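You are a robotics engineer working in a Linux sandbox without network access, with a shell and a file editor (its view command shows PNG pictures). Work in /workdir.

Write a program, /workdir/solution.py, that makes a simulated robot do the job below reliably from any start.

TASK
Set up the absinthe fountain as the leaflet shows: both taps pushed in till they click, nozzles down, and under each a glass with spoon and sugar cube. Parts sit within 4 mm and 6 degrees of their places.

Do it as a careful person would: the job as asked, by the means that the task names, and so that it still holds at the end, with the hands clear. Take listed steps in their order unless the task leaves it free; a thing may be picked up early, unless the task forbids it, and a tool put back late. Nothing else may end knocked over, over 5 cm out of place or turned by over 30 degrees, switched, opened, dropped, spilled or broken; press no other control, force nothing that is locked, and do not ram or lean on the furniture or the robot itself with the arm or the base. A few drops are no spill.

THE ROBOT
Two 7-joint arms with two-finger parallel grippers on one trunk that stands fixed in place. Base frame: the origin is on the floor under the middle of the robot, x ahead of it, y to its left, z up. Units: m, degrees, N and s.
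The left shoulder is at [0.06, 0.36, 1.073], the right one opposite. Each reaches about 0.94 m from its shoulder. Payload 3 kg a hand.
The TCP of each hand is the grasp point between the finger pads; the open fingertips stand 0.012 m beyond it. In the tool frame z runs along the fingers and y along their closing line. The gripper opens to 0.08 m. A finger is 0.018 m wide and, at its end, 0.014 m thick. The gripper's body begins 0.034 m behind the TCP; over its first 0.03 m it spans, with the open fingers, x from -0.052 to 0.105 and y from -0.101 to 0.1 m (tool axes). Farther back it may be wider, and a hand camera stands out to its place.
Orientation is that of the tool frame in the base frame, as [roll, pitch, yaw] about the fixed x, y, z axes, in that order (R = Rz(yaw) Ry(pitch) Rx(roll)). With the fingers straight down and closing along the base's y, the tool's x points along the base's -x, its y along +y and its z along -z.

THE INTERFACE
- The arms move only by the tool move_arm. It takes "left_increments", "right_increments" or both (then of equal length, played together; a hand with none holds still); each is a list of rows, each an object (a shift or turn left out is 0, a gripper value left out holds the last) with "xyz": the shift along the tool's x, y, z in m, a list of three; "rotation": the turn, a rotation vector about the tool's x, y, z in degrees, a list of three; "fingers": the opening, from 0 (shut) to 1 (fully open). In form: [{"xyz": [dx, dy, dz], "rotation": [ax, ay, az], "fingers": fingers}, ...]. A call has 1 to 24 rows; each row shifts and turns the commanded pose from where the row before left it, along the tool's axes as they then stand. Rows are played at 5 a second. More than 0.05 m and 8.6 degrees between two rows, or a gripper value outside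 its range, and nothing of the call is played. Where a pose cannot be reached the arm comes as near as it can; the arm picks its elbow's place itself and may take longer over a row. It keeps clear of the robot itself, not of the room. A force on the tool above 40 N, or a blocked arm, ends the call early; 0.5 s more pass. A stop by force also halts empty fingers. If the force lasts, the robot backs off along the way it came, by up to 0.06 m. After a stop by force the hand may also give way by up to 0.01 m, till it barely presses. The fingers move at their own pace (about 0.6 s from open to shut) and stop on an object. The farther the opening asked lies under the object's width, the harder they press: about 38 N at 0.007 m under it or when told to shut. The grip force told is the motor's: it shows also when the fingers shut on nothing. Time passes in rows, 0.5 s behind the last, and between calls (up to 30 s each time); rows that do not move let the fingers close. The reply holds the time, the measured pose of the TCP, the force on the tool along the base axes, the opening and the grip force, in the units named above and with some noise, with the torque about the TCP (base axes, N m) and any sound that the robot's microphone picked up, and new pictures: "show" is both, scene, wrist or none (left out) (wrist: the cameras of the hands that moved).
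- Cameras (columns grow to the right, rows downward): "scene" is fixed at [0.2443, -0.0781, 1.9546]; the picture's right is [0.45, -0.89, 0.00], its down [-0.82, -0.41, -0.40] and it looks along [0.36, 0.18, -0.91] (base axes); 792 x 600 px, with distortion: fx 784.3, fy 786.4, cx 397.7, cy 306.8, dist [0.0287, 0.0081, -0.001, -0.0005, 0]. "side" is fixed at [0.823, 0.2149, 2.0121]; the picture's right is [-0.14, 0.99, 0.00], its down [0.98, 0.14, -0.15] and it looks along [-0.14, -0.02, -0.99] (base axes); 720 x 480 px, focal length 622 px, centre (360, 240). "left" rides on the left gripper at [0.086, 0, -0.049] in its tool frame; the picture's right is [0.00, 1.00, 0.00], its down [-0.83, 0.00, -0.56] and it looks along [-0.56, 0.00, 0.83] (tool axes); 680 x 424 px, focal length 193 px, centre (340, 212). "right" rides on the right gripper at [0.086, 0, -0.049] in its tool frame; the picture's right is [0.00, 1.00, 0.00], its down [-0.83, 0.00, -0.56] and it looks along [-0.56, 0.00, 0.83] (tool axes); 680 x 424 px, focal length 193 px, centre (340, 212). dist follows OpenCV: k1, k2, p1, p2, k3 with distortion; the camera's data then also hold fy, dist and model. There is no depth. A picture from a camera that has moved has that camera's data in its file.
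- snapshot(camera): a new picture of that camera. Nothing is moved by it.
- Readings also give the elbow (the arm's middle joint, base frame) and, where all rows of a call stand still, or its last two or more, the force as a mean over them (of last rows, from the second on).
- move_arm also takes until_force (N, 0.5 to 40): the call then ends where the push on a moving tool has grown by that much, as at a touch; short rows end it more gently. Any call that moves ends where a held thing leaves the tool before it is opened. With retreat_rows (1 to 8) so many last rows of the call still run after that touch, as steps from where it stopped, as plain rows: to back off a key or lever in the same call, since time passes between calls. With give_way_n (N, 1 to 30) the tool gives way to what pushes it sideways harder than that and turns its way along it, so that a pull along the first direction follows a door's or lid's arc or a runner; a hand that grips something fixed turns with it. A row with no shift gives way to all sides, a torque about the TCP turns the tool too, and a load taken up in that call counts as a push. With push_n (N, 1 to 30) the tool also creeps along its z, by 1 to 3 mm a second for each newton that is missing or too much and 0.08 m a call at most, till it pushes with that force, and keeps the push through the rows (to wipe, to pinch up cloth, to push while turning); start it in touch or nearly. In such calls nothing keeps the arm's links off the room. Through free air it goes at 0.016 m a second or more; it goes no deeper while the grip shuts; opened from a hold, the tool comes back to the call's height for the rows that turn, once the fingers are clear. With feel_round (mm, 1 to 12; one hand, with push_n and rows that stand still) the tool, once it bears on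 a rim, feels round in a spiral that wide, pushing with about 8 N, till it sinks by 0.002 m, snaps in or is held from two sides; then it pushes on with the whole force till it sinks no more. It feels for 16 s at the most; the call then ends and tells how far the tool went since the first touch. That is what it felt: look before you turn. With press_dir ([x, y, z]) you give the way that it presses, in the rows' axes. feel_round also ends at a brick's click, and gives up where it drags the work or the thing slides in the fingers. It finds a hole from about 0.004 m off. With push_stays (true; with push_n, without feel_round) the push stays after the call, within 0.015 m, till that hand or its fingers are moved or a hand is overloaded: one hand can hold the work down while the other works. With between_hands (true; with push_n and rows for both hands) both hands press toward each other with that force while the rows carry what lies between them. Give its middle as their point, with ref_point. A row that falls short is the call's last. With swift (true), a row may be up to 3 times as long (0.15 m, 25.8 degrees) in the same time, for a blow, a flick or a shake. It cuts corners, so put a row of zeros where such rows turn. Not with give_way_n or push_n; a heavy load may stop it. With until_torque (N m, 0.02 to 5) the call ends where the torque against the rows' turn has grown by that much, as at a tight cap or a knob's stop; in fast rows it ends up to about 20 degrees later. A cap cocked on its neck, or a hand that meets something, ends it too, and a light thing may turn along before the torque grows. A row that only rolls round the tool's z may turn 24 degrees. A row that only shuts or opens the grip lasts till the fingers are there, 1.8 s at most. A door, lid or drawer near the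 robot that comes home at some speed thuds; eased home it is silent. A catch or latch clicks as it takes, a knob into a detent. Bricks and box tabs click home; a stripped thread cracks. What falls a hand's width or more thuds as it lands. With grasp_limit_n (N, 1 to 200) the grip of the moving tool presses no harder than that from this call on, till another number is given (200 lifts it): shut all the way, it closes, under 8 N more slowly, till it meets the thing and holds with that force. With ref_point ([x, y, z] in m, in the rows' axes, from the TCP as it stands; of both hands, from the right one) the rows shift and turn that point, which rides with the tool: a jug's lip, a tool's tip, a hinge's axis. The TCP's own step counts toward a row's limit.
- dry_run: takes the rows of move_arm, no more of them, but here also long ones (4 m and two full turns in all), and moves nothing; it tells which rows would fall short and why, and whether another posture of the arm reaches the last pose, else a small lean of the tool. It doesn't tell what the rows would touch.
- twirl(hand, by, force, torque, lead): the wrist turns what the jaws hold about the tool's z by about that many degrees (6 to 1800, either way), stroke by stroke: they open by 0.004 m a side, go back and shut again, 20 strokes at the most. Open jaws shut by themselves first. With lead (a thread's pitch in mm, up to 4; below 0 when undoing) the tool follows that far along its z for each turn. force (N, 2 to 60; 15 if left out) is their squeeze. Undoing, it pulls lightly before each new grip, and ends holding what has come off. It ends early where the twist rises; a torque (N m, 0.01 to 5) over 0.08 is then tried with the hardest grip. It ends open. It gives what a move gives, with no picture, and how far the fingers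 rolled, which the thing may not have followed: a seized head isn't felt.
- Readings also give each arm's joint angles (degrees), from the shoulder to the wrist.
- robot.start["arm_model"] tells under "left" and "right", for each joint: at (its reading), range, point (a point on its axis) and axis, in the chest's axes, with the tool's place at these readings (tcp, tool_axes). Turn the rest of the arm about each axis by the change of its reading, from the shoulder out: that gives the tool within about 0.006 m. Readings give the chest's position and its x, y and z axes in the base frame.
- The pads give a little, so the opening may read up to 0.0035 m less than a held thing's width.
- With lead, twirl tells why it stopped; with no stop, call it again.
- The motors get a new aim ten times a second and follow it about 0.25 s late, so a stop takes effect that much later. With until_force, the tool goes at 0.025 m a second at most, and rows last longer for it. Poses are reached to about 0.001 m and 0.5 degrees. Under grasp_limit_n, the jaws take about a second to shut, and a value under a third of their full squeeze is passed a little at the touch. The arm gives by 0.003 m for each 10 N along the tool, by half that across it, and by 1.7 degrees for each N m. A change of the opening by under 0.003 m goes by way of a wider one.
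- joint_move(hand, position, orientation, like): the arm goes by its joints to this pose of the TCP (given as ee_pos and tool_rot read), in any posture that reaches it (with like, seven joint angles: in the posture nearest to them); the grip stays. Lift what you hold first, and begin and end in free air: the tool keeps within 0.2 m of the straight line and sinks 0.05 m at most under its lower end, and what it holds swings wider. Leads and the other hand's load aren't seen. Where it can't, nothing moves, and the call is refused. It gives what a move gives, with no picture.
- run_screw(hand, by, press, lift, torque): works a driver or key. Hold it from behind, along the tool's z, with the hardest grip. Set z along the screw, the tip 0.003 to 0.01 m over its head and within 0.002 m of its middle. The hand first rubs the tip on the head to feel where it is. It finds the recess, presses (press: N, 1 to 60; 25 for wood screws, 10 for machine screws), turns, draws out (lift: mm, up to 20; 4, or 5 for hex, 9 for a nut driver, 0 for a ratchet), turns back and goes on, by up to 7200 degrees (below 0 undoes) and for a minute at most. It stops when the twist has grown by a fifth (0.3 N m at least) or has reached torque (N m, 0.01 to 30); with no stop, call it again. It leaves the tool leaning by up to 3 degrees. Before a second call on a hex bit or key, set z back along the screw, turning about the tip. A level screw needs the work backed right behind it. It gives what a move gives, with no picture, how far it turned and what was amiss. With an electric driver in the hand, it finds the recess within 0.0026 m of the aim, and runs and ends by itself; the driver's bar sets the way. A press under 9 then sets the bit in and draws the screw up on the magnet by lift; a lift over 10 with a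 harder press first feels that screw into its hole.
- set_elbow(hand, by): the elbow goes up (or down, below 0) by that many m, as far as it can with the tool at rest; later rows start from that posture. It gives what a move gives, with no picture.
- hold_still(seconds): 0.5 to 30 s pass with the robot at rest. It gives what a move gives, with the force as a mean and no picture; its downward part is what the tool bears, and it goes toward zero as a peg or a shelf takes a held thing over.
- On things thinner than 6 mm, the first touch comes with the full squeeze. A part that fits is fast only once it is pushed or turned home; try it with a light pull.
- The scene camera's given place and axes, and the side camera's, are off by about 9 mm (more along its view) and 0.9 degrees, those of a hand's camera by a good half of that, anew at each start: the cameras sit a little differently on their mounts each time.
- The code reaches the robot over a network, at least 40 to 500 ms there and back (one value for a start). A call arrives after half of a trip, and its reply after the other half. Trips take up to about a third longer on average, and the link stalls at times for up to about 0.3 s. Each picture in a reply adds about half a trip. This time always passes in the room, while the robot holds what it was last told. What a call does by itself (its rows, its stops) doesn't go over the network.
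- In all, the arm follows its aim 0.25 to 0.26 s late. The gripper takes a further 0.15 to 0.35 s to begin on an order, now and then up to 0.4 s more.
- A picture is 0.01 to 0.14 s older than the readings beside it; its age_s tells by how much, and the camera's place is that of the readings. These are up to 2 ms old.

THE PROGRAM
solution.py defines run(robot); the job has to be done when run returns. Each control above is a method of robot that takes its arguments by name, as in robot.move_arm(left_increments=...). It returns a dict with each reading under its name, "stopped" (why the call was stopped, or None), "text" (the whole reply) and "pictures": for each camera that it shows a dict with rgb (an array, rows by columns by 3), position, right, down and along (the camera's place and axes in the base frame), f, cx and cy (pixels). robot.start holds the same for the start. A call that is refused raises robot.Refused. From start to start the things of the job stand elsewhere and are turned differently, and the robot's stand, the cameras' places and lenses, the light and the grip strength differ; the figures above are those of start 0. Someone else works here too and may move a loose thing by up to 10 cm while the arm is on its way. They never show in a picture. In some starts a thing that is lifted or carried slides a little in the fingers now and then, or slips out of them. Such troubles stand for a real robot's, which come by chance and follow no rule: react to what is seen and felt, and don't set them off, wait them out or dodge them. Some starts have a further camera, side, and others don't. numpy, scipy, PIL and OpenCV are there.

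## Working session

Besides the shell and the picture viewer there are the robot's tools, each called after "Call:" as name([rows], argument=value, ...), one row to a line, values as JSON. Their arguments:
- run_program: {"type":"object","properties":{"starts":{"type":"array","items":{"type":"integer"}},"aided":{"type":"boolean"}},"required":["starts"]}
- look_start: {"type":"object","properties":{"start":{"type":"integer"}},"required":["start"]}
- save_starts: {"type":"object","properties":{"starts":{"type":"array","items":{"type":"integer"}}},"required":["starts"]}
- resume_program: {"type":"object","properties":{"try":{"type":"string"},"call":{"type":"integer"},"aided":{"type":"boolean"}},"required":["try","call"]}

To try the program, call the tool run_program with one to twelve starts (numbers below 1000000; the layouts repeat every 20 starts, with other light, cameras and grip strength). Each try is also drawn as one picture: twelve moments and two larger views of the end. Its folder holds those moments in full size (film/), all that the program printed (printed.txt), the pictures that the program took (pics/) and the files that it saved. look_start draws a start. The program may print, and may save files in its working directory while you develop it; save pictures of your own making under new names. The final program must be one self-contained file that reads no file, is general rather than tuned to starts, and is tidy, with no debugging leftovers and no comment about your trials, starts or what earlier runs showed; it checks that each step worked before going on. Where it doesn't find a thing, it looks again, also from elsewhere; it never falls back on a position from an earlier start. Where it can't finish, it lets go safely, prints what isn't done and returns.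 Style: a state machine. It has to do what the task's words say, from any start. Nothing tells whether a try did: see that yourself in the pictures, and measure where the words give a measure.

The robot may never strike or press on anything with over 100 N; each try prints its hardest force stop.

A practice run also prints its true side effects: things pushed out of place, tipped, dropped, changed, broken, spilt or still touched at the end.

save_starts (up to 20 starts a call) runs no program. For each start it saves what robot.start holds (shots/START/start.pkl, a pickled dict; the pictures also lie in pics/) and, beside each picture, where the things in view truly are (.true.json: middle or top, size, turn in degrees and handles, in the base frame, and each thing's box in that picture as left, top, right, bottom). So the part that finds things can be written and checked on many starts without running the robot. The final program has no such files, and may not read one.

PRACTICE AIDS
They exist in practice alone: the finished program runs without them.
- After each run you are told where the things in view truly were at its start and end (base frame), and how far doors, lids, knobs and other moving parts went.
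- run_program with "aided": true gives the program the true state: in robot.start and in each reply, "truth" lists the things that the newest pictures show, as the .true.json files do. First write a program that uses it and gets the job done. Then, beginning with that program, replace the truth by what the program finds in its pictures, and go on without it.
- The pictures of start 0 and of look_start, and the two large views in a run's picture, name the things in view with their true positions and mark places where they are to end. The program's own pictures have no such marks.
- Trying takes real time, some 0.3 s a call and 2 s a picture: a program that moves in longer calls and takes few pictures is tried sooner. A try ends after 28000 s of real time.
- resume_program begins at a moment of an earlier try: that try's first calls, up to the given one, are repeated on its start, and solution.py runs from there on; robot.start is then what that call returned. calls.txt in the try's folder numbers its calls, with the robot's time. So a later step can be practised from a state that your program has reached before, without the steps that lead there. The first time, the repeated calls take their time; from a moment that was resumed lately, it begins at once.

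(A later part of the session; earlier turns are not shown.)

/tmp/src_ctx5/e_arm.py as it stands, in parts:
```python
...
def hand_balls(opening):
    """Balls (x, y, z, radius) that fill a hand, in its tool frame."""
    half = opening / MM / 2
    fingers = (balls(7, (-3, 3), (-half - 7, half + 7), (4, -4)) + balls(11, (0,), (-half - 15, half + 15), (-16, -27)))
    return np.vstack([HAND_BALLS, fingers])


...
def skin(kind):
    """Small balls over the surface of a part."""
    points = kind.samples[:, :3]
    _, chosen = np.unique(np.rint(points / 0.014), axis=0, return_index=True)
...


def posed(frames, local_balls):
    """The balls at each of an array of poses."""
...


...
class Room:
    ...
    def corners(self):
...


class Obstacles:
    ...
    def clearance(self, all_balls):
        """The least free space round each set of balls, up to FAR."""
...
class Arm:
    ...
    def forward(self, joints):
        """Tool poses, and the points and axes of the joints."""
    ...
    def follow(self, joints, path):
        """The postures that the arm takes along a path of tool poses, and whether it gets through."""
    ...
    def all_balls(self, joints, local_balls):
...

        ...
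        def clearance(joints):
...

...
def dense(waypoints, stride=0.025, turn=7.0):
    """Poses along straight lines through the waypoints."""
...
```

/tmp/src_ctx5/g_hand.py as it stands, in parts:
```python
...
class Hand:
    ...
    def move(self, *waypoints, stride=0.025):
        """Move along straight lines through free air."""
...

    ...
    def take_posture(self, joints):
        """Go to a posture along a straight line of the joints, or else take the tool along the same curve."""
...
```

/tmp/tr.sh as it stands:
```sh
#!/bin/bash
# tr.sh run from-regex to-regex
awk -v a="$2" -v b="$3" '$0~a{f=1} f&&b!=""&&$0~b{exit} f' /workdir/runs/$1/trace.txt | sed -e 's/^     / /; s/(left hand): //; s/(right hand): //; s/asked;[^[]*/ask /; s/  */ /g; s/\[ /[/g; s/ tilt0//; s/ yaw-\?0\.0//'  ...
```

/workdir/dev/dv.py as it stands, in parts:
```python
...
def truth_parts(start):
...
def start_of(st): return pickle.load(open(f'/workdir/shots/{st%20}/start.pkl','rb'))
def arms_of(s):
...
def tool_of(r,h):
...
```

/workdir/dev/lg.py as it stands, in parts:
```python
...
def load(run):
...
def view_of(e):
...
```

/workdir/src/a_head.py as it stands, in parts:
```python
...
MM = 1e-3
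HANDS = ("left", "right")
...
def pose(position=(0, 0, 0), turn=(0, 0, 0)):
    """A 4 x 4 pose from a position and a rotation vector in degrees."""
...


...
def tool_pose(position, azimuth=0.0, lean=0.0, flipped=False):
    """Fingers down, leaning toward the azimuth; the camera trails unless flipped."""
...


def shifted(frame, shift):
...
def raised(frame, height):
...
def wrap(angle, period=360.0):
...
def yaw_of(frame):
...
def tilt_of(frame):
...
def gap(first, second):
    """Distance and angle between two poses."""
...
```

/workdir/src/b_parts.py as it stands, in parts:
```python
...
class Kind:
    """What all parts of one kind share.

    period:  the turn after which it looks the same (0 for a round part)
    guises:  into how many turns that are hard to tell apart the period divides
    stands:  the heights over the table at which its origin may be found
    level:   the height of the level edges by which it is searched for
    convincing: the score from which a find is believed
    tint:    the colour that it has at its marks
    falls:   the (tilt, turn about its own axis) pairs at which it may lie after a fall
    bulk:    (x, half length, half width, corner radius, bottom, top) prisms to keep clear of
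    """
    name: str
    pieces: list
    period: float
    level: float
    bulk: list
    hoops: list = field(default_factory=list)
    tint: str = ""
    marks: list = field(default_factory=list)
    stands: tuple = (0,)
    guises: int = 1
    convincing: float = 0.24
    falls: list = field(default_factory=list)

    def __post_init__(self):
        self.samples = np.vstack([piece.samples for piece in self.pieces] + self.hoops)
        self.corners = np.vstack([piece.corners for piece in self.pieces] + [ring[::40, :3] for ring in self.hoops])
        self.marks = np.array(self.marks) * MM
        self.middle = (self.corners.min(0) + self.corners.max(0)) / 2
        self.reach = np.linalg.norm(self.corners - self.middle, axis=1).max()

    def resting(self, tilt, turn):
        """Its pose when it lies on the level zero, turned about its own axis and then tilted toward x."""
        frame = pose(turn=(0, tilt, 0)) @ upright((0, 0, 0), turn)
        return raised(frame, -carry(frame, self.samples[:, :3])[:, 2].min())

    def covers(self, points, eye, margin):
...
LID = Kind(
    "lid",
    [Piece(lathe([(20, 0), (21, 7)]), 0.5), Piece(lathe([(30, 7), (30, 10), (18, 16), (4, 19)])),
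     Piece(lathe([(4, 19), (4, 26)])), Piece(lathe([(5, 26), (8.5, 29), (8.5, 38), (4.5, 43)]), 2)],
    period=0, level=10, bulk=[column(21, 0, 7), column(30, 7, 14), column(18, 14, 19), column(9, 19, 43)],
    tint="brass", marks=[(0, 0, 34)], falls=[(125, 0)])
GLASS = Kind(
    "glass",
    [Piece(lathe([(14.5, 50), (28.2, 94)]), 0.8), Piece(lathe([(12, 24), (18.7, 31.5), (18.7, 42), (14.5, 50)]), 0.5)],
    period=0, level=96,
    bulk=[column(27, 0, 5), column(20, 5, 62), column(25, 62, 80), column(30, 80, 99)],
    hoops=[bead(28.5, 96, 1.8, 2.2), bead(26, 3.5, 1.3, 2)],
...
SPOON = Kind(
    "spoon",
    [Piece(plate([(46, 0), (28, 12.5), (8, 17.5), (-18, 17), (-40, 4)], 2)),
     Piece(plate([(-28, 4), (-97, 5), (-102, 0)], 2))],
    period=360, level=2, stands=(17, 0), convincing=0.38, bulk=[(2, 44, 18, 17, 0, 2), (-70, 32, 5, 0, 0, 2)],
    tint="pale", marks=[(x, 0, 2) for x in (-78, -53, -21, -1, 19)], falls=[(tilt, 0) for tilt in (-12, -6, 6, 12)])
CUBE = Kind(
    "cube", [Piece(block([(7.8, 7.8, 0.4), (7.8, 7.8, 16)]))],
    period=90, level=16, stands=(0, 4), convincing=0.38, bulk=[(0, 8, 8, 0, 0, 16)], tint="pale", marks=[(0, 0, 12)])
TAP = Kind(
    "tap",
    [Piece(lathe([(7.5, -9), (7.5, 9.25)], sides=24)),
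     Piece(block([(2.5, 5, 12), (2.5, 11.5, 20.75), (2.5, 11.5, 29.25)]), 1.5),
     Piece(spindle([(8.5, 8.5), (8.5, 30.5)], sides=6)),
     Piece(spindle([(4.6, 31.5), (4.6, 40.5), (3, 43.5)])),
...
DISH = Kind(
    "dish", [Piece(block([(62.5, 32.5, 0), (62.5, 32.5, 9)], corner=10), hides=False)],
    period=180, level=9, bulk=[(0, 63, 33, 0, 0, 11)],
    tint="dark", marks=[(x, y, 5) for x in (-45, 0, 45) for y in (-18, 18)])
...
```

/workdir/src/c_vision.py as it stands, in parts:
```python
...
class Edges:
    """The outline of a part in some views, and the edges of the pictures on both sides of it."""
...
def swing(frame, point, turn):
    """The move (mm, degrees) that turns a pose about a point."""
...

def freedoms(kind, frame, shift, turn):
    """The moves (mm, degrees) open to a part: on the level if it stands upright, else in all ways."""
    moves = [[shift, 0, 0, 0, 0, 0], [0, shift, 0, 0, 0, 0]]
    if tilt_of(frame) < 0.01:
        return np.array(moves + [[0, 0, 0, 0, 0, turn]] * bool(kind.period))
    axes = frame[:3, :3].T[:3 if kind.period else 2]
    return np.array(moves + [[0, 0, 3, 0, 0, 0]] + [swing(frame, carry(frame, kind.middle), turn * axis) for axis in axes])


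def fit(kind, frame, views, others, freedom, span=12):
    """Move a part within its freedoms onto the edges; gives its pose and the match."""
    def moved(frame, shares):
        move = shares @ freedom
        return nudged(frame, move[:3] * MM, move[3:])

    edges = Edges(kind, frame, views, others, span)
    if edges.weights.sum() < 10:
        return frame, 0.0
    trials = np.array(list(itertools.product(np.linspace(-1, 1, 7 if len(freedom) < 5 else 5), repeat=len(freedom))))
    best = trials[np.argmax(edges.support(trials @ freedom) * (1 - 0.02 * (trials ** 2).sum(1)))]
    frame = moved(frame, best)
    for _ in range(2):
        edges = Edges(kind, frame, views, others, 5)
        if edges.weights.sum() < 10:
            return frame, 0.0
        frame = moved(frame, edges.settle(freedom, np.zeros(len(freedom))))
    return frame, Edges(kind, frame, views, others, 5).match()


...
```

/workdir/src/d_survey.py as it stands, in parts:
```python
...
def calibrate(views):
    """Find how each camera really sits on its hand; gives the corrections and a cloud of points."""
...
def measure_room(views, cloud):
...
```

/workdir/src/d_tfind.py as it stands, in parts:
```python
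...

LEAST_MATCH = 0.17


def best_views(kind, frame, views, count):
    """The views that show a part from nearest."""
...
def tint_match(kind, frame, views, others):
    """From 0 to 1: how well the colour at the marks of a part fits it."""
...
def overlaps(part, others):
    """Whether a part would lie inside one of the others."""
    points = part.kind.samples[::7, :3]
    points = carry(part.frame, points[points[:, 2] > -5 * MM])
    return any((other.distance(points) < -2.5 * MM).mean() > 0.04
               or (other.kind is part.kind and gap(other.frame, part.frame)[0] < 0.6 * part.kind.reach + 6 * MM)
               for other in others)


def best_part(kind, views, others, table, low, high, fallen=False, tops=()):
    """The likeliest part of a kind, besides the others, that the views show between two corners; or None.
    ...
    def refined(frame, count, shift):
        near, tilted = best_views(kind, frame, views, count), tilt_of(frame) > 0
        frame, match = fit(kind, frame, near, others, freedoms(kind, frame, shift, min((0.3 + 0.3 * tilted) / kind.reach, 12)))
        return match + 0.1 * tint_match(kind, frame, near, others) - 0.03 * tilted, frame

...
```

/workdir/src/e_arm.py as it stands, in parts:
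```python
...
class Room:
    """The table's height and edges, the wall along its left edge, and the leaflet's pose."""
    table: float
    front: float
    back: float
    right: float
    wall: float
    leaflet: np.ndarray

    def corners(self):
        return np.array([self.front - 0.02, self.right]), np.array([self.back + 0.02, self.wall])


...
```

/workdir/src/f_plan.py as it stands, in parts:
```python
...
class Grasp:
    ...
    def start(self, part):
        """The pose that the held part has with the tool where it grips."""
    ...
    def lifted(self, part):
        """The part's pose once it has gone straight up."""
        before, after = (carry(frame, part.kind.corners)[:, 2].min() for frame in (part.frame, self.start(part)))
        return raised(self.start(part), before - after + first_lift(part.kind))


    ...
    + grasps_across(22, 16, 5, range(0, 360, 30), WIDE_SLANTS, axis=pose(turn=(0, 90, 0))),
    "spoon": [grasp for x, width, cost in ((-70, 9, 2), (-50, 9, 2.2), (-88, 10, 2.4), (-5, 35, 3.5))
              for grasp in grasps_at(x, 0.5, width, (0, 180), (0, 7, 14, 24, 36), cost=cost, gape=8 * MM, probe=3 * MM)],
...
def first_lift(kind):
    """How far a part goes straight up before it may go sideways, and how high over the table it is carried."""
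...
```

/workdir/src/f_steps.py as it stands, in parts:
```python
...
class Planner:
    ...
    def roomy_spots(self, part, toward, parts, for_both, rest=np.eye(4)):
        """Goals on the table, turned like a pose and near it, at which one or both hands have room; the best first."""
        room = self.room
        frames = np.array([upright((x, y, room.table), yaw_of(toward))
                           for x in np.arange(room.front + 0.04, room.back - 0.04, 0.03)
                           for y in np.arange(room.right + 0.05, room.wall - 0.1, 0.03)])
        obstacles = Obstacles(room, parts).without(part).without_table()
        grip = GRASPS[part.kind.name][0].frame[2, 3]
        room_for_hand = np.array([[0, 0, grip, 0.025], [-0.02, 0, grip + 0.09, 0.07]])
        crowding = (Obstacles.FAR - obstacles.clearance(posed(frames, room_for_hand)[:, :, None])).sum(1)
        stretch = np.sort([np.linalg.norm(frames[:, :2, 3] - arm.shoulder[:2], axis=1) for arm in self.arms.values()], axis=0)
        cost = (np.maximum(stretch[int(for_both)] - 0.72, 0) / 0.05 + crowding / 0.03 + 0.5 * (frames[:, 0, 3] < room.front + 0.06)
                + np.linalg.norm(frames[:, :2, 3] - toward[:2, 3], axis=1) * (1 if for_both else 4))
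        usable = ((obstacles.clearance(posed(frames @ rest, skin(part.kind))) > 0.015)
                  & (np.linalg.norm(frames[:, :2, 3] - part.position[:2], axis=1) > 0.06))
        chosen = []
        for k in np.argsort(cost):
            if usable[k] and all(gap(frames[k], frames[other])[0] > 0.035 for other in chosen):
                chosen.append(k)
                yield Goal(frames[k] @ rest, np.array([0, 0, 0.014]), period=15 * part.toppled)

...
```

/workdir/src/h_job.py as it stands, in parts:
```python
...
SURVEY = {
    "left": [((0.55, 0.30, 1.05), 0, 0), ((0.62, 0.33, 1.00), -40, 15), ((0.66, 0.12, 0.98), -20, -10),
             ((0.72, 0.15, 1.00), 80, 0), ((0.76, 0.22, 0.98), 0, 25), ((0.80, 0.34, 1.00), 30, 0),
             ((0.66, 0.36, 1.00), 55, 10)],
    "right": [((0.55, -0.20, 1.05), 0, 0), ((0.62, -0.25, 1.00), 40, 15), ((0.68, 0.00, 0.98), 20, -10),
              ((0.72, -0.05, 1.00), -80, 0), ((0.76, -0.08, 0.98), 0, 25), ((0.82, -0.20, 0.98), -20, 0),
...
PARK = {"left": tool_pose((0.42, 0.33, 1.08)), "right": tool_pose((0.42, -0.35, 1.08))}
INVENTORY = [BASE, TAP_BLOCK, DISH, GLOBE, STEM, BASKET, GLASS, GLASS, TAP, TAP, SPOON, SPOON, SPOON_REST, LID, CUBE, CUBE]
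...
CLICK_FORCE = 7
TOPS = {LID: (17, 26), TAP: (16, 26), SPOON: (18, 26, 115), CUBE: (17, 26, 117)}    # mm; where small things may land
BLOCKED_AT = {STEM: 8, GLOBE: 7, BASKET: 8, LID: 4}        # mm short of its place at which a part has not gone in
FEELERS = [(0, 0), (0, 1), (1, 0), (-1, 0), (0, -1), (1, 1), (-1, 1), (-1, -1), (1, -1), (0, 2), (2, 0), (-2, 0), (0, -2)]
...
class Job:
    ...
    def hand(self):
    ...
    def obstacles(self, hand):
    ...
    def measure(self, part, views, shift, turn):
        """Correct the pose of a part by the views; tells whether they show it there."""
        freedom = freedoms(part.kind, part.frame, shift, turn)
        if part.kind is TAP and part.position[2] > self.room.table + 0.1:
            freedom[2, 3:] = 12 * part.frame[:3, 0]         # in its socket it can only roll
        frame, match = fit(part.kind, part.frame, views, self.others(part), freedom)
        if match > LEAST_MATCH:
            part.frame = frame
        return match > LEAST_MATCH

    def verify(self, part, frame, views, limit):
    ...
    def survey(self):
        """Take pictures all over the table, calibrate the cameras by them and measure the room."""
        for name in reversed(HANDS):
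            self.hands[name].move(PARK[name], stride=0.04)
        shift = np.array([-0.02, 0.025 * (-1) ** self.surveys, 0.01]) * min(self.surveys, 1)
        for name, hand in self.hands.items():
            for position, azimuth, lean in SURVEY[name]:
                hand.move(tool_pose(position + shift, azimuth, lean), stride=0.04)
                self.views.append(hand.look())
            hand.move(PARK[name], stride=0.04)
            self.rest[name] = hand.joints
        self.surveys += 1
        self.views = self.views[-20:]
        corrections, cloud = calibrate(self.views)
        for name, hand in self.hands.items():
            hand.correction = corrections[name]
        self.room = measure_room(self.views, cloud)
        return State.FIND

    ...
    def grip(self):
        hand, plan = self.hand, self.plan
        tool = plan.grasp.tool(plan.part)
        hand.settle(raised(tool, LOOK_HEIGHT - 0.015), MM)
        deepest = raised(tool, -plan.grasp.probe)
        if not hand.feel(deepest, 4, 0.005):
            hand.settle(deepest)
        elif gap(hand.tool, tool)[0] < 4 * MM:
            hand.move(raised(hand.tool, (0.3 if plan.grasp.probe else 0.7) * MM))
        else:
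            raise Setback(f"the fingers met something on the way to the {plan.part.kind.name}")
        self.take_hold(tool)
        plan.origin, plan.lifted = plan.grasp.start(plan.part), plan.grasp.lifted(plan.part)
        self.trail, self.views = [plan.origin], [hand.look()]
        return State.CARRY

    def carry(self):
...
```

```bash
cd /workdir; for s in 11 19 20 15; do echo "== $s"; /tmp/tr.sh 027_start$s 'found' 'XXX' | grep -vE 'measure (base|tap block|dish|spoon rest|cube)|^ search|^ recover' | awk '/^[0-9]+ /{printf "\n"} {printf "%s;", $0}' | awk '/DROP/{sub(/;.* DROP/,"; .. DROP"); gsub(/ measure [^;]*;/,"")} {print}' | cut -c1-700; echo; done
```

```text
== 11
found 16 cpu30 table 0.7399;
1 ~spoon@0.63,0.08>0.69,-0.04:R14(-26>-2)5.3 call 32 t57 cpu1; .. DROP spoon [690.7 -39.6 769.5]; FOUND spoon PLAN_NEXT tilt 0 true 0 [0.8 -0.6 -0.1]; grasp 10.0 [-88. 0. 14.3] tilt 0 False;
2 ~spoon@0.69,-0.04>0.63,0.08:L14(-2>-26)4.7 call 68 t147 cpu2; measure spoon 2 m0.57 d [0.1 0.3 0. ] -0.1 err[0.9 -0.3 -0.1] yaw-0.3; stop 80 row 10 ask [] [-0.3 0. 0.3]; SETBACK grip the spoon is not in the fingers; grasp 9.000000000000002 [-50. 0. 14.3] tilt 0 False;
3 ~spoon@0.69,-0.04>0.63,0.08:R14(-2>-26)5.3 call 85 t185 cpu2; measure spoon 2 m0.45 d [-0.7 -0.6 0. ] 0.2 err[0.2 -0.9 -0.1] yaw-0.1; stop 96 row 10 ask [] [0.4 0. 0.3]; held spoon w7.3 err[0.2 0.1 -0.1] yaw0.2; held spoon w7.3 err[0.1 0.2 0.8] yaw0.2; stop 107 row 17 ask [] [-0.1 0.9 -0.9]; lower 0.0; measure spoon 2 m0.57 d [0.3 -0.1 0. ] 0.1 err[0.3 -0.2 -0.1] yaw0.5;
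4 ~tap@0.60,0.30>0.63,0.41:L24(5>20)1.3 call 113 t232 cpu1; .. DROP tap [631.7 410.7 800.1]; FOUND tap PLAN_NEXT tilt 79 true 89 [-0.1 -1.5 -0.8]; NOPLAN tap [643.3 450.2 747.4] 78.86652191464853;
5 ~basket@0.69,0.47>0.72,0.38:L0(60>61)0.6 call 145 t280 cpu1; .. DROP basket [698.1 338.9 786.6]; FOUND basket PLAN_NEXT tilt 86 true 86 [0.3 0.2 0. ]; grasp 48.0 [-3.9 0. 35. ] tilt 86 False;
6 ~basket@0.71,0.40>0.58,-0.04:L19(-112>-0)3.4 call 171 t333 cpu2; measure basket 2 m0.44 d [1.5 -0.3 1.3] -0.1 err[-12.6 -35.8 34.6] tilt86; held basket w47.6 err[-14.1 -35.6 34.6] tilt86; held basket w47.6 err[38.5 0.2 34.5] tilt86; stop 194 row 13 ask [] [0.1 0. -0.2]; lower -2.9; measure basket 2 m0.46 d [0.1 1.9 -1.7] -0.2 err[38.6 0.9 33.9] tilt86; grasp 57.0 [0. 0. 78.] tilt 86 False;
7 ~basket@0.58,-0.04>0.67,-0.04:L86(-176>-166)1.7 call 200 t389 cpu8; measure basket 2 m0.24 d [-0. -1. 0.7] 0.1 err[38.5 -0. 34.6] tilt86; held basket w56.6 err[38.5 -0.2 34.6] tilt86; held basket w56.6 err[2.8 0.2 0.1]; stop 231 row 13 ask [] [-0.2 -0.3 -0.1]; lower 0.6; measure basket 2 m0.49 d [-2.4 -0.7 0. ] 0.0 err[1.1 -0.7 -0.1];
8 ~spoon@0.60,0.02>0.69,0.02:R14(155>117)7.9 call 237 t449 cpu1; measure spoon 2 m0.56 d [0.2 0.7 0. ] 0.0 err[0.5 -0.2 -0.1] yaw0.6; SETBACK grip the spoon is not in the fingers;
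9 ~tap@0.61,0.20>0.72,0.38:L24(4>8)1.5 call 259 t485 cpu1; .. DROP tap [721. 381.8 799. ]; FOUND tap PLAN_NEXT tilt 83 true 89 [-0.9 -1.6 0.5]; grasp 6.4 [-0. -7.9 -24.4] tilt 83 False;
10 ~tap@0.73,0.42>0.55,-0.10:L17(-113>-0)4.6 call 291 t536 cpu2; measure tap 2 m0.44 d [0.6 -0.5 -2.6] 0.5 err[0.1 -0.8 -15.9] yaw-4.9 tilt89; stop 307 row 9 ask [] [-0.1 0.1 -0.7]; SETBACK grip the fingers met something on the way to the tap; NOPLAN tap [729.9 424.4 747.1] 79.78089989612269; finish 310;cpu 114.111817693 calls 313 wall 747.498740196228 MB 411 t 585.0;

== 19
found 16 cpu31 table 0.7397;
1 ~tap@0.60,0.08>0.63,0.28:L30(-156>-147)1.9 call 32 t60 cpu1; .. DROP tap [633.9 282. 797. ]; FOUND tap PLAN_NEXT tilt 84 true 89 [0.6 -0.5 0.4]; grasp 6.4 [-0. -7.9 -24.4] tilt 84 False;
2 ~tap@0.65,0.30>0.58,-0.02:L16(118>180)4.8 call 62 t137 cpu1; measure tap 2 m0.37 d [0.2 0.5 -2.1] -0.1 err[-0.1 1.3 -15.5] yaw-6.3 tilt89; stop 75 row 10 ask [] [0.5 0.4 0.4]; SETBACK grip the fingers met something on the way to the tap; NOPLAN tap [652. 296.2 747.5] 78.89190329885595;
3 ~spoon@0.69,-0.17>0.78,-0.29:R7(174>-162)6.6 call 78 t177 cpu1; .. DROP spoon [782. -287.3 769.8]; FOUND spoon PLAN_NEXT tilt 6 true 5 [0.6 0.3 0.4]; grasp 35.0 [-5. 0. 14.3] tilt 6 False;
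4 ~spoon@0.78,-0.29>0.69,-0.17:R10(20>-6)6.3 call 116 t241 cpu2; measure spoon 2 m0.64 d [0.3 0.3 -0.9] 0.0 err[0.7 0.5 4.1] yaw-0.1 tilt5; held spoon w33.1 err[0.4 -0.3 3. ] yaw-0.5 tilt5; held spoon w33.0 err[-1.5 -0.2 -0.2] yaw-0.6 tilt1; slide 3.2 mm 0.7 deg err[1.6 -0.5 -0.7] yaw-0.6 tilt1; stop 141 row 18 ask [] [0.6 0.4 0.3]; lower -0.8; measure spoon 2 m0.63 d [-0.2 0.4 0. ] 0.3 err[0.8 -0.6 -0.3] yaw-0.3;
5 ~globe@0.81,0.36>0.78,0.37:L0(-154>-115)1.2 call 147 t295 cpu1; .. DROP globe [848.1 339.5 812.9]; FOUND globe PLAN_NEXT tilt 0 true 0 [-0.1 0.2 0.4];
6 ~glass@0.87,-0.16>0.78,-0.29:R24(15>20)1.5 call 183 t352 cpu1; .. DROP glass [800.4 -341.7 806.7]; 209 ['heard: crash'] [0.4 0.1 0.2]; FOUND glass FINISH tilt 0 true 0 [73.8 35.7 0.6];
7 ~tap@0.56,0.17>0.63,0.25:L24(-155>-134)1.5 call 248 t500 cpu1; .. DROP tap [631.7 251.6 800.9]; FOUND tap PLAN_NEXT tilt 55 true 75 [-2.3 -0.2 -0. ]; grasp 5.0 [0. 2.8 27.3] tilt 55 False;
8 ~tap@0.68,0.24>0.60,0.08:L29(1>-66)3.1 call 279 t575 cpu8; measure tap 2 m0.40 d [1.4 0.3 -3.4] 0.6 err[6.8 -0.1 2.3] yaw26.7 tilt75; stop 290 row 5 ask [] [-0.3 -0.4 -0.2]; SETBACK grip the fingers met something on the way to the tap; grasp 16.0 [22. 6.1 3.5] tilt 66 False;
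9 ~tap@0.69,0.24>0.58,-0.05:L15(99>-27)4.4 call 293 t615 cpu4; measure tap 2 m0.46 d [-1.2 -0.3 3. ] -0.6 err[6.8 -0.6 5.3] yaw27.1 tilt75; stop 305 row 9 ask [] [-0.7 0.9 0. ]; SETBACK grip the fingers met something on the way to the tap; grasp 5.0 [0. 3.9 26.6] tilt 64 False;
10 ~tap@0.68,0.24>0.56,0.17:L28(1>-66)4.0 call 308 t640 cpu8; measure tap 2 m0.47 d [0.1 -0.1 -1.4] -0.1 err[6.9 -0.7 3.9] yaw27.0 tilt75; stop 320 row 9 ask [] [-0.1 -0.1 0.3]; held tap w5.6 err[6.7 0.2 3. ] yaw22.7 tilt76; held tap w5.7 err[1.1 -1.6 -1.1] yaw0.3 tilt90; stop 328 row 21 ask [] [-0.3 -0.3 0.7]; lower -0.8; measure tap 2 m0.35 d [-1. 4.4 0. ] 1.2 err[-0.7 3.7 -0.3] yaw1.5 tilt90; finish 334;cpu 222.238188673 calls 338 wall 957.4931583404541 MB 401 t 697.6;

== 20
found 16 cpu30 table 0.7392;
1 ~spoon@0.64,-0.06>0.75,-0.05:R0(14>42)4.6 call 32 t53 cpu1; .. DROP spoon [751.6 -50.3 769.5]; FOUND spoon PLAN_NEXT tilt 0 true 0 [1.2 -0.5 -0.8]; grasp 9.000000000000002 [-70. 0. 13.5] tilt 0 False;
2 ~spoon@0.75,-0.05>0.64,-0.06:R7(42>14)4.5 call 68 t139 cpu2; measure spoon 2 m0.51 d [-0. -0.2 0. ] 0.0 err[1.1 -0.6 -0.8] yaw0.2; stop 80 row 10 ask [] [0.6 0.5 0.4]; held spoon w8.8 err[0.4 0.1 -0.7] yaw-0.5; held spoon w8.8 err[0.6 -0.3 0.5] yaw-0.2 tilt1; stop 91 row 18 ask [] [0. -0.1 0.2]; lower -0.3; measure spoon 2 m0.65 d [-0.4 -0.6 0. ] -0.2 err[0.8 -0.7 -0.8] yaw-0.3;
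3 ~tap@0.60,0.13>0.63,0.55:L24(-4>20)2.2 call 97 t190 cpu1; .. DROP tap [632. 550.2 800.7]; FOUND tap PLAN_NEXT tilt 84 true 89 [-1.6 0.9 0.1]; grasp 6.4 [0. 7.9 -24.4] tilt 84 False;
4 ~tap@0.66,0.53>0.55,0.07:L16(-38>110)6.3 call 132 t247 cpu1; measure tap 2 m0.44 d [-1.5 1.4 0.9] -2.5 err[-1.8 1.2 -12.6] yaw4.1 tilt89; stop 144 row 10 ask [] [0.7 0.1 0.9]; held tap w6.4 err[-1.9 1.9 -12.6] yaw0.5 tilt90; held tap w6.4 err[5.4 -10.4 -13.6] yaw-29.4 tilt92; stop 156 row 13 ask [] [0.5 0. -0.1]; lower -2.9; measure tap 2 m0.48 d [0.4 0.2 -2.3] -0.4 err[0.6 -0.3 -13.5] yaw3.6 tilt89; grasp 5.0 [0. 4.7 25.7] tilt 82 False;
5 ~tap@0.55,0.07>0.60,0.13:L30(-72>56)3.3 call 162 t310 cpu7; measure tap 2 m0.49 d [-1.1 0.7 0.1] 0.7 err[-0.5 0.4 -13.4] yaw4.4 tilt89; held tap w5.9 err[-0. 0.4 -13.4] yaw-2.9 tilt90; held tap w5.9 err[0.6 0.2 1.2] yaw0.1 tilt90; stop 194 row 19 ask [] [1.4 -0.1 0.4]; lower 2.6; measure tap 2 m0.53 d [-1.1 -0.6 0. ] 0.4 err[0.9 0.1 -0.8] yaw0.5 tilt90;
6 ~basket@0.63,0.39>0.63,0.40:L0(60>64)0.5 call 200 t371 cpu1; .. DROP basket [611.3 356.7 785.5]; FOUND basket PLAN_NEXT tilt 86 true 86 [-0.9 0.1 0.7]; grasp 48.0 [-3.9 0. 35. ] tilt 86 False;
7 ~basket@0.64,0.42>0.55,0.16:L19(-116>0)3.2 call 236 t421 cpu4; measure basket 2 m0.44 d [1.4 -0. 1.3] -0.0 err[-16.5 -34.4 39.2] tilt86; held basket w48.6 err[-15.5 -35.4 39.3] tilt85; held basket w48.6 err[38.7 -0.4 39.9] tilt85; stop 254 row 12 ask [] [-0.8 -0.5 0.1]; lower -0.7; 255 ['heard: thud'] [0.2 1.3 0.4]; measure basket 2 m0.06 d [0. 0. 0.] 0.0 err[-296.5 25.5 777. ] tilt86; measure basket 5 m0.06 d [0. 0. 0.] 0.0 err[-296.5 25.5 777. ] tilt86; measure tap 3 m0.51 d [0.1 -0.7 0. ] -1.1 err[1. -0.6 -0.8] yaw-0.6 tilt90; measure tap 3 m0.50 d [0.4 0.2 0. ] -3.6 err[1.1 -0.1 -0.8] yaw-1.7 tilt90; FOUND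 basket FINISH tilt 86 true 86 [-334.9 25.5 742.7];
8 ~spoon@0.62,0.00>0.72,0.01:L7(13>-5)5.2 call 310 t561 cpu1; .. DROP spoon [721.4 11.4 768.5]; FOUND spoon PLAN_NEXT tilt 9 true 8 [0.3 -0.7 -0.1]; grasp 10.0 [-88. 0. 12.5] tilt 9 False;
9 ~spoon@0.72,0.01>0.62,0.00:L9(173>-166)3.9 call 337 t631 cpu2; measure spoon 2 m0.59 d [0.1 0.7 -0.7] 0.0 err[0.1 0.1 6.5] yaw0.4 tilt8; stop 353 row 10 ask [] [1. 0.5 0.7]; held spoon w9.4 err[-0. -0.7 6.5] yaw-0.5 tilt8; held spoon w9.4 err[1. 0.2 0.6] tilt4; stop 364 row 17 ask [] [0.1 -0.4 0.1]; lower -0.2; measure spoon 2 m0.60 d [-0.7 0.8 0. ] -0.3 err[-0.4 0.1 -0.8] yaw-0.3;
10 ~tap@0.61,0.23>0.63,0.40:L36(-6>-37)2.2 call 370 t691 cpu1; .. DROP tap [632. 400.1 799.5]; FOUND tap PLAN_NEXT tilt 81 true 89 [-1.6 -0.6 -0.6]; grasp 16.0 [22. -7. 0.] tilt 81 False;
11 ~tap@0.67,0.41>0.55,0.04:L9(-80>90)5.3 call 404 t740 cpu2; measure tap 2 m0.37 d [-0. 0.3 0.8] -2.3 err[-0.6 -0.1 -13. ] yaw-6.7 tilt89; held tap w14.2 err[1.7 0.5 -13. ] yaw-13.1 tilt88; held tap w14.2 err[3.1 0.9 -12.2] yaw1.1 tilt90; stop 430 row 12 ask [] [0.8 -0.3 -0.1]; lower -2.3; measure tap 2 m0.33 d [-1. -1.8 -1.1] -2.7 err[0.2 -1.4 -12.2] yaw-6.7 tilt89; grasp 5.0 [-0. -3.9 26.6] tilt 83 False;
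12 ~tap@0.55,0.04>0.61,0.23:R43(177>56)3.3 call 436 t805 cpu8; measure tap 2 m0.40 d [0.2 1.8 -2.9] 1.0 err[0.4 0.4 -15.2] yaw-5.6 tilt89; held tap w5.6 err[1.6 -0.5 -15.2] yaw10.9 tilt92; held tap w5.6 err[1.1 1.3 1.7] yaw-0.1 tilt90; stop 463 row 7 ask [] [0. 0.5 0.6]; lower 21.6; held tap w5.6 err[1.5 1.3 1.9] yaw-0.1 tilt90; stop 470 row 7 ask [] [-0.2 0.6 0. ]; lower 21.0; held tap w5.6 err[1.7 1.2 1.9] tilt90; stop 474 row 7 ask [] [0.5 -0.1 -0.1]; lower 21.1; held tap w5.6 err[1.4 0.7 2. ] yaw-0.1 tilt90; stop 481 row 6 ask [] [-0.6 1.4 0.6]; lower 21.4; held tap w5.6 err[1.3 1.3 2. ] yaw-0.1 tilt90; stop 488 row 6 ask [] [-0.4 0.4 1.2]; lower 21.3; held tap w5.6 err[1.9 1.2 1.5] yaw-

== 15
found 16 cpu32 table 0.7395;
1 ~spoon@0.65,0.03>0.63,0.13:R0(-167>169)4.5 call 32 t58 cpu1; .. DROP spoon [632.7 130.2 770.4]; FOUND spoon PLAN_NEXT tilt 0 true 0 [0.3 -1. -0.5]; grasp 10.0 [-88. 0. 12.5] tilt 0 False;
2 ~spoon@0.63,0.13>0.65,0.03:R0(-11>13)4.3 call 68 t144 cpu2; measure spoon 2 m0.59 d [-0. 0.5 0. ] -0.2 err[0.2 -0.7 -0.5] yaw-0.6; stop 82 row 10 ask [] [0.8 -0.2 0.2]; held spoon w9.9 err[0.5 0.3 -0.5] yaw0.1; held spoon w9.5 err[2.5 -1.3 29.1] yaw-1.3 tilt12; lower -5.9; measure spoon 2 m0.28 d [-1.7 3.6 0. ] -0.7 err[0. 1.3 21.5] yaw0.2 tilt20;
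3 ~tap@0.59,0.34>0.69,0.37:L24(18>42)1.9 call 99 t206 cpu1; .. DROP tap [690.8 370.1 800.6]; FOUND tap PLAN_NEXT tilt 70 true 79 [-0.6 -0.3 -1.7]; NOPLAN tap [723.4 357.1 752.9] 69.76956280083371;
4 ~glass@0.83,-0.17>0.78,-0.14:R12(30>37)1.0 call 133 t257 cpu1; .. DROP glass [814.9 -184.6 806.4]; FOUND glass PLAN_NEXT tilt 0 true 0 [-0.4 -0.4 0.3];
5 ~stem@0.59,0.47>0.63,0.49:L0(-79>-108)1.5 call 167 t321 cpu1; .. DROP stem [556.3 514.9 813.4]; FOUND stem PLAN_NEXT tilt 0 true 0 [0.3 -1. -0. ];
6 ~lid@0.75,0.67>0.63,0.46:L48(-120>-114)5.7 call 204 t390 cpu2; .. DROP lid [618.1 429.1 792.3]; FOUND lid PLAN_NEXT tilt 0 true 0 [0. -0.4 -0. ]; finish 240;cpu 161.576710214 calls 242 wall 691.5151300430298 MB 410 t 500.9;
```

```bash
cd /workdir; cat runs/02[46]_start*/trace.txt | grep -E '^     measure' | sed -E 's/^ *measure //' | awk '{n=$1; i=2; if($2 !~ /^[0-9]+$/){n=n"_"$2;i=3}; m=substr($(i+1),2)+0; print n,m}' | sort -k1,1 -k2,2n | awk '{a[$1]=a[$1]" "$2; c[$1]++} END{for(k in a){split(a[k],v," "); s=""; for(i=1;i<=14&&i<=c[k];i++) s=s" "v[i]; print k,c[k],s," med",v[int(c[k]/2)+1]}}'
```

```text
cube 110  0.15 0.15 0.15 0.16 0.16 0.24 0.25 0.26 0.26 0.27 0.28 0.29 0.29 0.29  med 0.44
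dish 3  0.27 0.3 0.32  med 0.3
basket 60  0.02 0.02 0.02 0.02 0.37 0.4 0.41 0.41 0.41 0.41 0.42 0.42 0.43 0.43  med 0.49
base 80  0.05 0.28 0.3 0.3 0.3 0.31 0.31 0.31 0.31 0.31 0.31 0.31 0.32 0.32  med 0.35
lid 38  0.3 0.39 0.39 0.4 0.4 0.41 0.42 0.42 0.43 0.44 0.44 0.45 0.45 0.45  med 0.47
globe 76  0.04 0.05 0.25 0.26 0.27 0.27 0.27 0.28 0.28 0.29 0.3 0.3 0.3 0.31  med 0.37
glass 133  0.02 0.03 0.03 0.04 0.05 0.18 0.19 0.19 0.19 0.2 0.21 0.21 0.22 0.22  med 0.33
tap 77  0.3 0.32 0.33 0.34 0.34 0.34 0.35 0.35 0.35 0.36 0.36 0.36 0.37 0.37  med 0.43
spoon 115  0.03 0.17 0.29 0.29 0.32 0.33 0.33 0.34 0.35 0.37 0.37 0.37 0.37 0.39  med 0.5
spoon_rest 7  0.21 0.24 0.26 0.32 0.33 0.33 0.4  med 0.32
tap_block 9  0.43 0.43 0.45 0.46 0.49 0.5 0.52 0.52 0.54  med 0.49
stem 55  0.07 0.07 0.25 0.25 0.27 0.28 0.29 0.29 0.3 0.32 0.32 0.32 0.32 0.33  med 0.43
```

```bash
cd /workdir; grep -E -H '^     measure (glass|cube|spoon) [0-9]+ m0\.(1[0-9]|2[0-4])' -B3 runs/02[46]_start*/trace.txt | grep -E 'measure (glass|cube|spoon) [0-9]+ m0\.(1[0-9]|2[0-4])' | sed 's/runs.//; s/.trace.txt: *measure//; s/  */ /g' | cut -c1-110; for f in runs/024_start42 runs/026_start8; do /tmp/tr.sh $(basename $f) ' spoon@' 'tap@' | grep -E '^[0-9]|measure glass' | head -8; done
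```

```text
024_start41 glass 2 m0.22 d [-2.3 -0. 0. ] 0.0 err[-2.6 -0.1 0.2] yaw0.0 tilt0
024_start41 glass 4 m0.22 d [0.1 0.7 0. ] 0.0 err[-0.2 0.6 0.2] yaw0.0 tilt0
024_start45 glass 2 m0.22 d [ 0.8 -1.1 0. ] 0.0 err[0.8 0. 0.6] yaw0.0 tilt0
024_start45 glass 2 m0.22 d [-2.6 0.5 0. ] 0.0 err[-3.1 -0.3 0.6] yaw0.0 tilt0
024_start45 cube 2 m0.16 d [0. 0. 0.] 0.0 err[0.3 0.7 0.6] yaw0.1 tilt0
024_start45 glass 4 m0.19 d [ 0.2 -0.4 0. ] 0.0 err[0.2 0.7 0.6] yaw0.0 tilt0
024_start45 glass 4 m0.23 d [-0.2 0.4 0. ] 0.0 err[-0.6 -0.4 0.6] yaw0.0 tilt0
024_start48 cube 2 m0.15 d [0. 0. 0.] 0.0 err[-0.4 0.6 0. ] yaw0.9 tilt0
024_start48 cube 5 m0.24 d [ 0.3 -0.8 0. ] 1.7 err[-0. -0.2 0. ] yaw2.7 tilt0
024_start48 glass 4 m0.18 d [-0.5 -0.9 0. ] 0.0 err[-0.5 -0.1 0. ] yaw0.0 tilt0
024_start48 glass 4 m0.24 d [ 0. -0.3 0. ] 0.0 err[-0.2 -0.2 0. ] yaw0.0 tilt0
024_start50 glass 4 m0.24 d [ 0.1 -1.1 0. ] 0.0 err[-1. -0.6 0.4] yaw0.0 tilt0
024_start52 glass 2 m0.20 d [-2.5 -1.4 0. ] 0.0 err[-2.2 -0.5 -0.6] yaw0.0 tilt0
024_start52 glass 4 m0.19 d [0.3 0.1 0. ] 0.0 err[-0.2 -0.3 -0.6] yaw0.0 tilt0
024_start52 glass 4 m0.24 d [ 0.5 -0.2 0. ] 0.0 err[ 0.9 0.7 -0.6] yaw0.0 tilt0
024_start55 glass 4 m0.21 d [-0.1 0.6 0. ] 0.0 err[-0.1 0.9 0. ] yaw0.0 tilt0
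024_start55 glass 4 m0.24 d [0.5 0.6 0. ] 0.0 err[-0.1 0.2 0. ] yaw0.0 tilt0
026_start1 glass 2 m0.24 d [-0.3 -0.7 0. ] 0.0 err[-0.1 -0.2 0.8] yaw0.0 tilt0
026_start12 cube 3 m0.15 d [0. 0. 0.] 0.0 err[0. 0.4 0.2] yaw1.2 tilt0
026_start12 glass 2 m0.24 d [-2.3 0.3 0. ] 0.0 err[-2.4 0.2 0.2] yaw0.0 tilt0
026_start12 cube 2 m0.15 d [0. 0. 0.] 0.0 err[1.1 0.3 0.2] yaw0.4 tilt0
026_start12 glass 4 m0.23 d [-0.2 -0.6 0. ] 0.0 err[0.2 0.1 0.2] yaw0.0 tilt0
026_start13 spoon 3 m0.17 d [0. 0. 0.] 0.0 err[19. 7. 0.1] yaw-27.6 tilt0
026_start13 glass 4 m0.21 d [-0.1 0. 0. ] 0.0 err[-0.5 0.5 0.1] yaw0.0 tilt0
026_start16 cube 2 m0.16 d [0. 0. 0.] 0.0 err[ 0.8 0.3 -0.2] yaw-0.4 tilt0
026_start16 glass 4 m0.22 d [ 0.6 -0.8 0. ] 0.0 err[-0.4 -0.8 -0.2] yaw0.0 tilt0
026_start8 glass 4 m0.19 d [ 0.9 -1.1 0. ] 0.0 err[-0.3 0.3 0.6] yaw0.0 tilt0
8 left spoon@0.65,-0.10>0.74,0.21:L10(-1>-3)3.8 call 284 t561 cpu8
9 ~spoon@0.66,0.20>0.65,-0.10:L12(-2>-1)3.5 call 323 t637 cpu8
10 left spoon@0.65,-0.16>0.74,0.21:L20(-1>-3)4.1 call 349 t706 cpu7
 measure glass 2 m0.25 d [0.7 -1.3 0. ] 0.0 err[-0.5 0.1 0.6]
11 right spoon@0.65,-0.10>0.73,0.01:R10(-1>-3)3.0 call 381 t767 cpu2
 measure glass 2 m0.27 d [-2.2 0.8 0. ] 0.0 err[-3.1 -0.1 0.6]
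12 right cube@0.77,-0.27>0.73,0.01:R24(33>87)3.4 call 418 t828 cpu6
13 ~cube@0.77,-0.13>0.58,-0.03:R0(126>87)2.3 call 454 t892 cpu14
```

```bash
cd /workdir; export OMP_NUM_THREADS=1 OPENBLAS_NUM_THREADS=1
python - <<'E'
def edit(p,pairs):
    s=open(p).read()
    for a,b in pairs:
        assert s.count(a)==1,(p,a,s.count(a))
        s=s.replace(a,b)
    open(p,'w').write(s)
edit('src/b_parts.py',[
("    convincing: the score from which a find is believed\n","    convincing: the score from which a find is believed\n    plausible:  the match from which it is taken to be where it was expected\n"),
("    convincing: float = 0.24\n","    convincing: float = 0.24\n    plausible: float = 0.17\n"),
("    period=0, level=96,\n","    period=0, level=96, plausible=0.12,\n"),
("period=360, level=2, stands=(17, 0), convincing=0.38, bulk=[(2, 44, 18, 17, 0, 2), (-70, 32, 5, 0, 0, 2)],\n","period=360, level=2, stands=(17, 0), convincing=0.38, plausible=0.22,\n    bulk=[(2, 44, 18, 17, 0, 2), (-70, 32, 5, 0, 0, 2)],\n"),
('''        return raised(frame, -carry(frame, self.samples[:, :3])[:, 2].min())
''','''        return raised(frame, -self.lowest(frame))

    def lowest(self, frame):
        return carry(frame, self.samples[:, :3])[:, 2].min()
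'''),
])
s=open('src/c_vision.py').read()
old=s[s.index("def freedoms("):s.index("def fit(")]
edit('src/c_vision.py',[(old,'''def level_moves(kind, frame, shift, turn):
    """The moves (mm, degrees) of a part on a level plane."""
    moves = [[shift, 0, 0, 0, 0, 0], [0, shift, 0, 0, 0, 0]]
    if tilt_of(frame) > 0.01:
        return np.array(moves + [swing(frame, carry(frame, kind.middle), (0, 0, turn))])
    return np.array(moves + [[0, 0, 0, 0, 0, turn]] * bool(kind.period))


def all_moves(kind, frame, shift, turn):
    """The moves of a part that may rest in any way."""
    axes = frame[:3, :3].T[:3 if kind.period else 2]
    return np.vstack([np.diag((shift, shift, 3, 0, 0, 0))[:3], [swing(frame, carry(frame, kind.middle), turn * axis) for axis in axes]])


''')])
edit('src/d_tfind.py',[
("LEAST_MATCH = 0.17\n\n\n",""),
("               for other in others)\n","               for other in others if other.kind is not DISH)\n"),
("        frame, match = fit(kind, frame, near, others, freedoms(kind, frame, shift, min((0.3 + 0.3 * tilted) / kind.reach, 12)))\n",
"""        moves = (all_moves if tilted else level_moves)(kind, frame, shift, min((0.3 + 0.3 * tilted) / kind.reach, 12))
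        frame, match = fit(kind, frame, near, others, moves)
        if tilted and kind.lowest(frame) < table + 4 * MM:
            frame = raised(frame, table - kind.lowest(frame))
            frame, match = fit(kind, frame, near, others, level_moves(kind, frame, 2, 2))
"""),
])
edit('src/e_arm.py',[("np.array([self.back + 0.02, self.wall])","np.array([self.back + 0.1, self.wall])"),
('"""The table\'s height and edges, the wall along its left edge, and the leaflet\'s pose."""','"""The table\'s height and edges, the wall along its left edge, and the leaflet, whose foot counts as its back."""')])
edit('src/f_plan.py',[
("        before, after = (carry(frame, part.kind.corners)[:, 2].min() for frame in (part.frame, self.start(part)))\n        return raised(self.start(part), before - after + first_lift(part.kind))\n",
 "        start = self.start(part)\n        return raised(start, part.kind.lowest(part.frame) - part.kind.lowest(start) + first_lift(part.kind))\n"),
("((-70, 9, 2), (-50, 9, 2.2), (-88, 10, 2.4), (-5, 35, 3.5))","((-42, 9, 2), (-52, 9, 2), (-70, 9, 2), (-80, 9, 3))"),
])
edit('src/f_steps.py',[
("""        usable = ((obstacles.clearance(posed(frames @ rest, skin(part.kind))) > 0.015)
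""","""        rest = shifted(rest, carry(rest, part.kind.middle) * (-1, -1, 0))
        bodies = posed(frames @ rest, skin(part.kind))
        usable = ((obstacles.clearance(bodies) > 0.015) & (bodies[..., 0].min(1) > room.front + 0.04 * part.toppled)
"""),
])
edit('src/h_job.py',[
("TOPS = {LID: (17, 26), TAP: (16, 26), SPOON: (18, 26, 115), CUBE: (17, 26, 117)}    # mm; where small things may land\n",
 "TOPS = {GLASS: (16,), LID: (17, 26), TAP: (16, 26), SPOON: (18, 26, 115), CUBE: (17, 26, 117)}    # mm; where they may land\n"),
("        freedom = freedoms(part.kind, part.frame, shift, turn)\n","        freedom = level_moves(part.kind, part.frame, shift, turn)\n"),
("""        if match > LEAST_MATCH:
            part.frame = frame
        return match > LEAST_MATCH
""","""        if match > part.kind.plausible:
            part.frame = frame
        return match > part.kind.plausible
"""),
("""            self.hands[name].move(PARK[name], stride=0.04)
        shift""","""            self.hands[name].move(PARK[name], stride=0.04)
            self.rest.setdefault(name, self.hands[name].joints)
        shift"""),
("""            hand.move(PARK[name], stride=0.04)
            self.rest[name] = hand.joints
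""","""            hand.take_posture(self.rest[name])
"""),
("""        elif gap(hand.tool, tool)[0] < 4 * MM:
            hand.move(raised(hand.tool, (0.3 if plan.grasp.probe else 0.7) * MM))
""","""        elif gap(hand.tool, tool)[0] < (7 if plan.makeshift else 4) * MM:
            hand.move(raised(hand.tool, (0.3 if plan.makeshift else 0.7) * MM))
"""),
])
E
cat > /tmp/v.py <<'E'
exec(open('/workdir/dev/dv.py').read())
for st in (0,5,17,13):
    s=start_of(st);arms=arms_of(s)
    for h in HANDS:
        arm=arms[h];j=np.array([s[h+'_joint angles']]);t=tool_of(s,h);rest=None
        for w in [PARK[h]]+[tool_pose(np.array(p),a,l) for p,a,l in SURVEY[h]]:
            H,ok=arm.follow(j,dense([t,w],.02,4));j=H[:,-1];t=w
            if rest is None: rest=j[0]
        line=np.linspace(j[0],rest,30);b=arm.all_balls(line,hand_balls(.08));T=arm.forward(line)[0]
        print(st,h,'ymax %.3f'%(b[...,1]+b[...,3]).max(),'zmin %.3f'%(b[...,2]-b[...,3]).min(),np.round(rest),np.round(j[0]),T[::7,2,3])
E
python /tmp/v.py; grep -n "freedoms\|LEAST_MATCH\|level_freedom" src/*.py dev/spy.py dev/falltest.py dev/findtest.py
```

```text
0 left ymax 0.487 zmin 0.989 [ -1. -34.   5. 150.   3.  64.   2.] [ 11.  11. -10. 117.  -9.  47.  63.] [1.   1.04 1.06 1.08 1.08]
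0 right ymax -0.159 zmin 0.949 [-17. -36.  17. 150.  11.  65.  -8.] [ -7.  18.  17. 113.  -7.  50.  44.] [0.96 1.01 1.05 1.07 1.08]
5 left ymax 0.499 zmin 0.989 [  6. -34.  -1. 150.  -0.  64.   5.] [ 19.  11. -18. 117.  -7.  47.  61.] [1.   1.03 1.06 1.07 1.08]
5 right ymax -0.148 zmin 0.949 [  5. -34.  -3. 150.  -2.  64.   3.] [ 15.  17.  -6. 113.   2.  50.  38.] [0.96 1.01 1.05 1.07 1.08]
17 left ymax 0.495 zmin 0.989 [  4. -34.   1. 150.   1.  64.   4.] [ 17.  11. -15. 117.  -7.  47.  62.] [1.   1.03 1.06 1.08 1.08]
17 right ymax -0.145 zmin 0.949 [ 10. -35.  -8. 150.  -5.  64.   6.] [ 21.  18. -12. 113.   5.  50.  36.] [0.96 1.01 1.05 1.07 1.08]
13 left ymax 0.497 zmin 0.989 [  5. -34.   0. 150.   0.  64.   5.] [ 18.  11. -16. 117.  -7.  47.  61.] [1.   1.03 1.06 1.07 1.08]
13 right ymax -0.142 zmin 0.949 [ 15. -35. -13. 150.  -8.  65.   8.] [ 26.  18. -18. 113.   7.  50.  35.] [0.96 1.01 1.05 1.07 1.08]
src/c_vision.py:181:        """The move, as shares of the freedoms, that lays the outline on the nearest edges."""
src/c_vision.py:210:    """Move a part within its freedoms onto the edges; gives its pose and the match."""
```

```bash
cd /workdir; export OMP_NUM_THREADS=1 OPENBLAS_NUM_THREADS=1
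cat > dev/findtest2.py <<'E'
import time,resource
exec(open('/workdir/dev/lg.py').read())
for run in sys.argv[1:]:
    st=int(run.split('start')[1]);L=load(run)[:14];V=[view_of(e) for e in L];C,cloud=calibrate(V)
    room=measure_room(V,cloud);T=truth_parts(st%20);P=[];out=[];t0=time.time()
    pickle.dump(vars(room),open(f'/workdir/dev/room{st%20}.pkl','wb'))
    for k in INVENTORY:
        p=best_part(k,V,P,room.table,*room.corners())
        tt=[q for q in T if q.kind is k]
        if not p: out.append(k.name+' NONE!!!');continue
        near=best_views(k,p.frame,V,5);sc=Edges(k,p.frame,near,P,5).match()+.1*tint_match(k,p.frame,near,P)
        P.append(p)
        if not tt: out.append(k.name[-4:]+'%.0f(?)'%(sc*100));continue
        q=min(tt,key=lambda q:np.linalg.norm(q.position-p.position));d=(p.position-q.position)*1e3;a=wrap(yaw_of(p.frame)-yaw_of(q.frame),k.period) if k.period else 0
        out.append(k.name[-4:]+'%.0f'%(sc*100)+('(%.1f,%.1f,%.1f;%.0f)!!!'%(*d,a) if np.abs(d).max()>2 or abs(a)>5 else ''))
    print(st,'t%.0f'%(time.time()-t0),'back%.2f'%room.back,' '.join(out),flush=True)
E
(timeout 570 python dev/findtest2.py 027_start17 027_start11 027_start15 026_start1 026_start5 026_start8 026_start10 > /tmp/r1.txt 2>&1 &) ; timeout 570 python dev/findtest2.py 027_start18 027_start19 027_start20 026_start12 026_start13 026_start14 026_start16 2>&1 | cut -c1-230; sleep 20; cut -c1-230 /tmp/r1.txt
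```

```text
18 t33 back0.88 base47 lock51 dish44 lobe45 stem58 sket43 lass44 lass43 tap43 tap42 poon62 poon62 rest37 lid51 cube51 cube49
19 t33 back0.91 base49 lock51(?) dish43 lobe41 stem53 sket39 lass47 lass44 tap42 tap42 poon72 poon68 rest41 lid58 cube62 cube56
20 t33 back0.91 base53 lock54 dish38(?) lobe44 stem42 sket47 lass44 lass43 tap46 tap46 poon66 poon64 rest40(?) lid48 cube61 cube53
12 t32 back0.93 base48 lock54 dish40 lobe47 stem50 sket41 lass47 lass44 tap43 tap41 poon64 poon62 rest41 lid57 cube58 cube56
13 t32 back0.93 base52 lock51 dish37 lobe44 stem49 sket46 lass42 lass41 tap44 tap44 poon63 poon62 rest43 lid48 cube53 cube52
14 t35 back0.94 base53 lock52 dish42 lobe46 stem53 sket43 lass45 lass43 tap43 tap46 poon64 poon61 rest42 lid56 cube58 cube52
16 t35 back0.94 base51 lock50 dish44 lobe31(-0.2,-0.9,-0.2;-7)!!! stem52 sket43 lass47 lass47 tap49 tap43 poon69 poon65 rest42 lid54 cube61 cube53
17 t35 back0.94 base51 lock54 dish42(?) lobe50 stem54 sket48 lass47 lass47 tap45 tap43 poon68 poon63 rest43 lid56 cube62 cube60
11 t33 back0.94 base50 lock52 dish39 lobe42 stem51 sket39 lass39 lass37 tap46 tap42 poon63 poon58 rest41 lid58 cube54 cube50
15 t33 back0.94 base52 lock52 dish38 lobe46 stem52 sket43 lass45 lass44 tap44 tap41 poon65 poon64 rest43 lid35 cube58 cube54
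1 t31 back0.92 base49 lock47(?) dish42 lobe43 stem52 sket41 lass43 lass43 tap47 tap40 poon68 poon64 rest41 lid56 cube60 cube56
5 t31 back0.90 base44 lock52 dish43 lobe39 stem50 sket36 lass46 lass46 tap44 tap40 poon73 poon71 rest42 lid48 cube60 cube59
8 t34 back0.92 base47 lock47 dish39 lobe40 stem50 sket35 lass42 lass41 tap43 tap42 poon66 poon61 rest40 lid52 cube54 cube54
10 t33 back0.92 base45 lock51 dish42 lobe40 stem43 sket41 lass46 lass42 tap42 tap41 poon65 poon62 rest41 lid54 cube54 cube53
```

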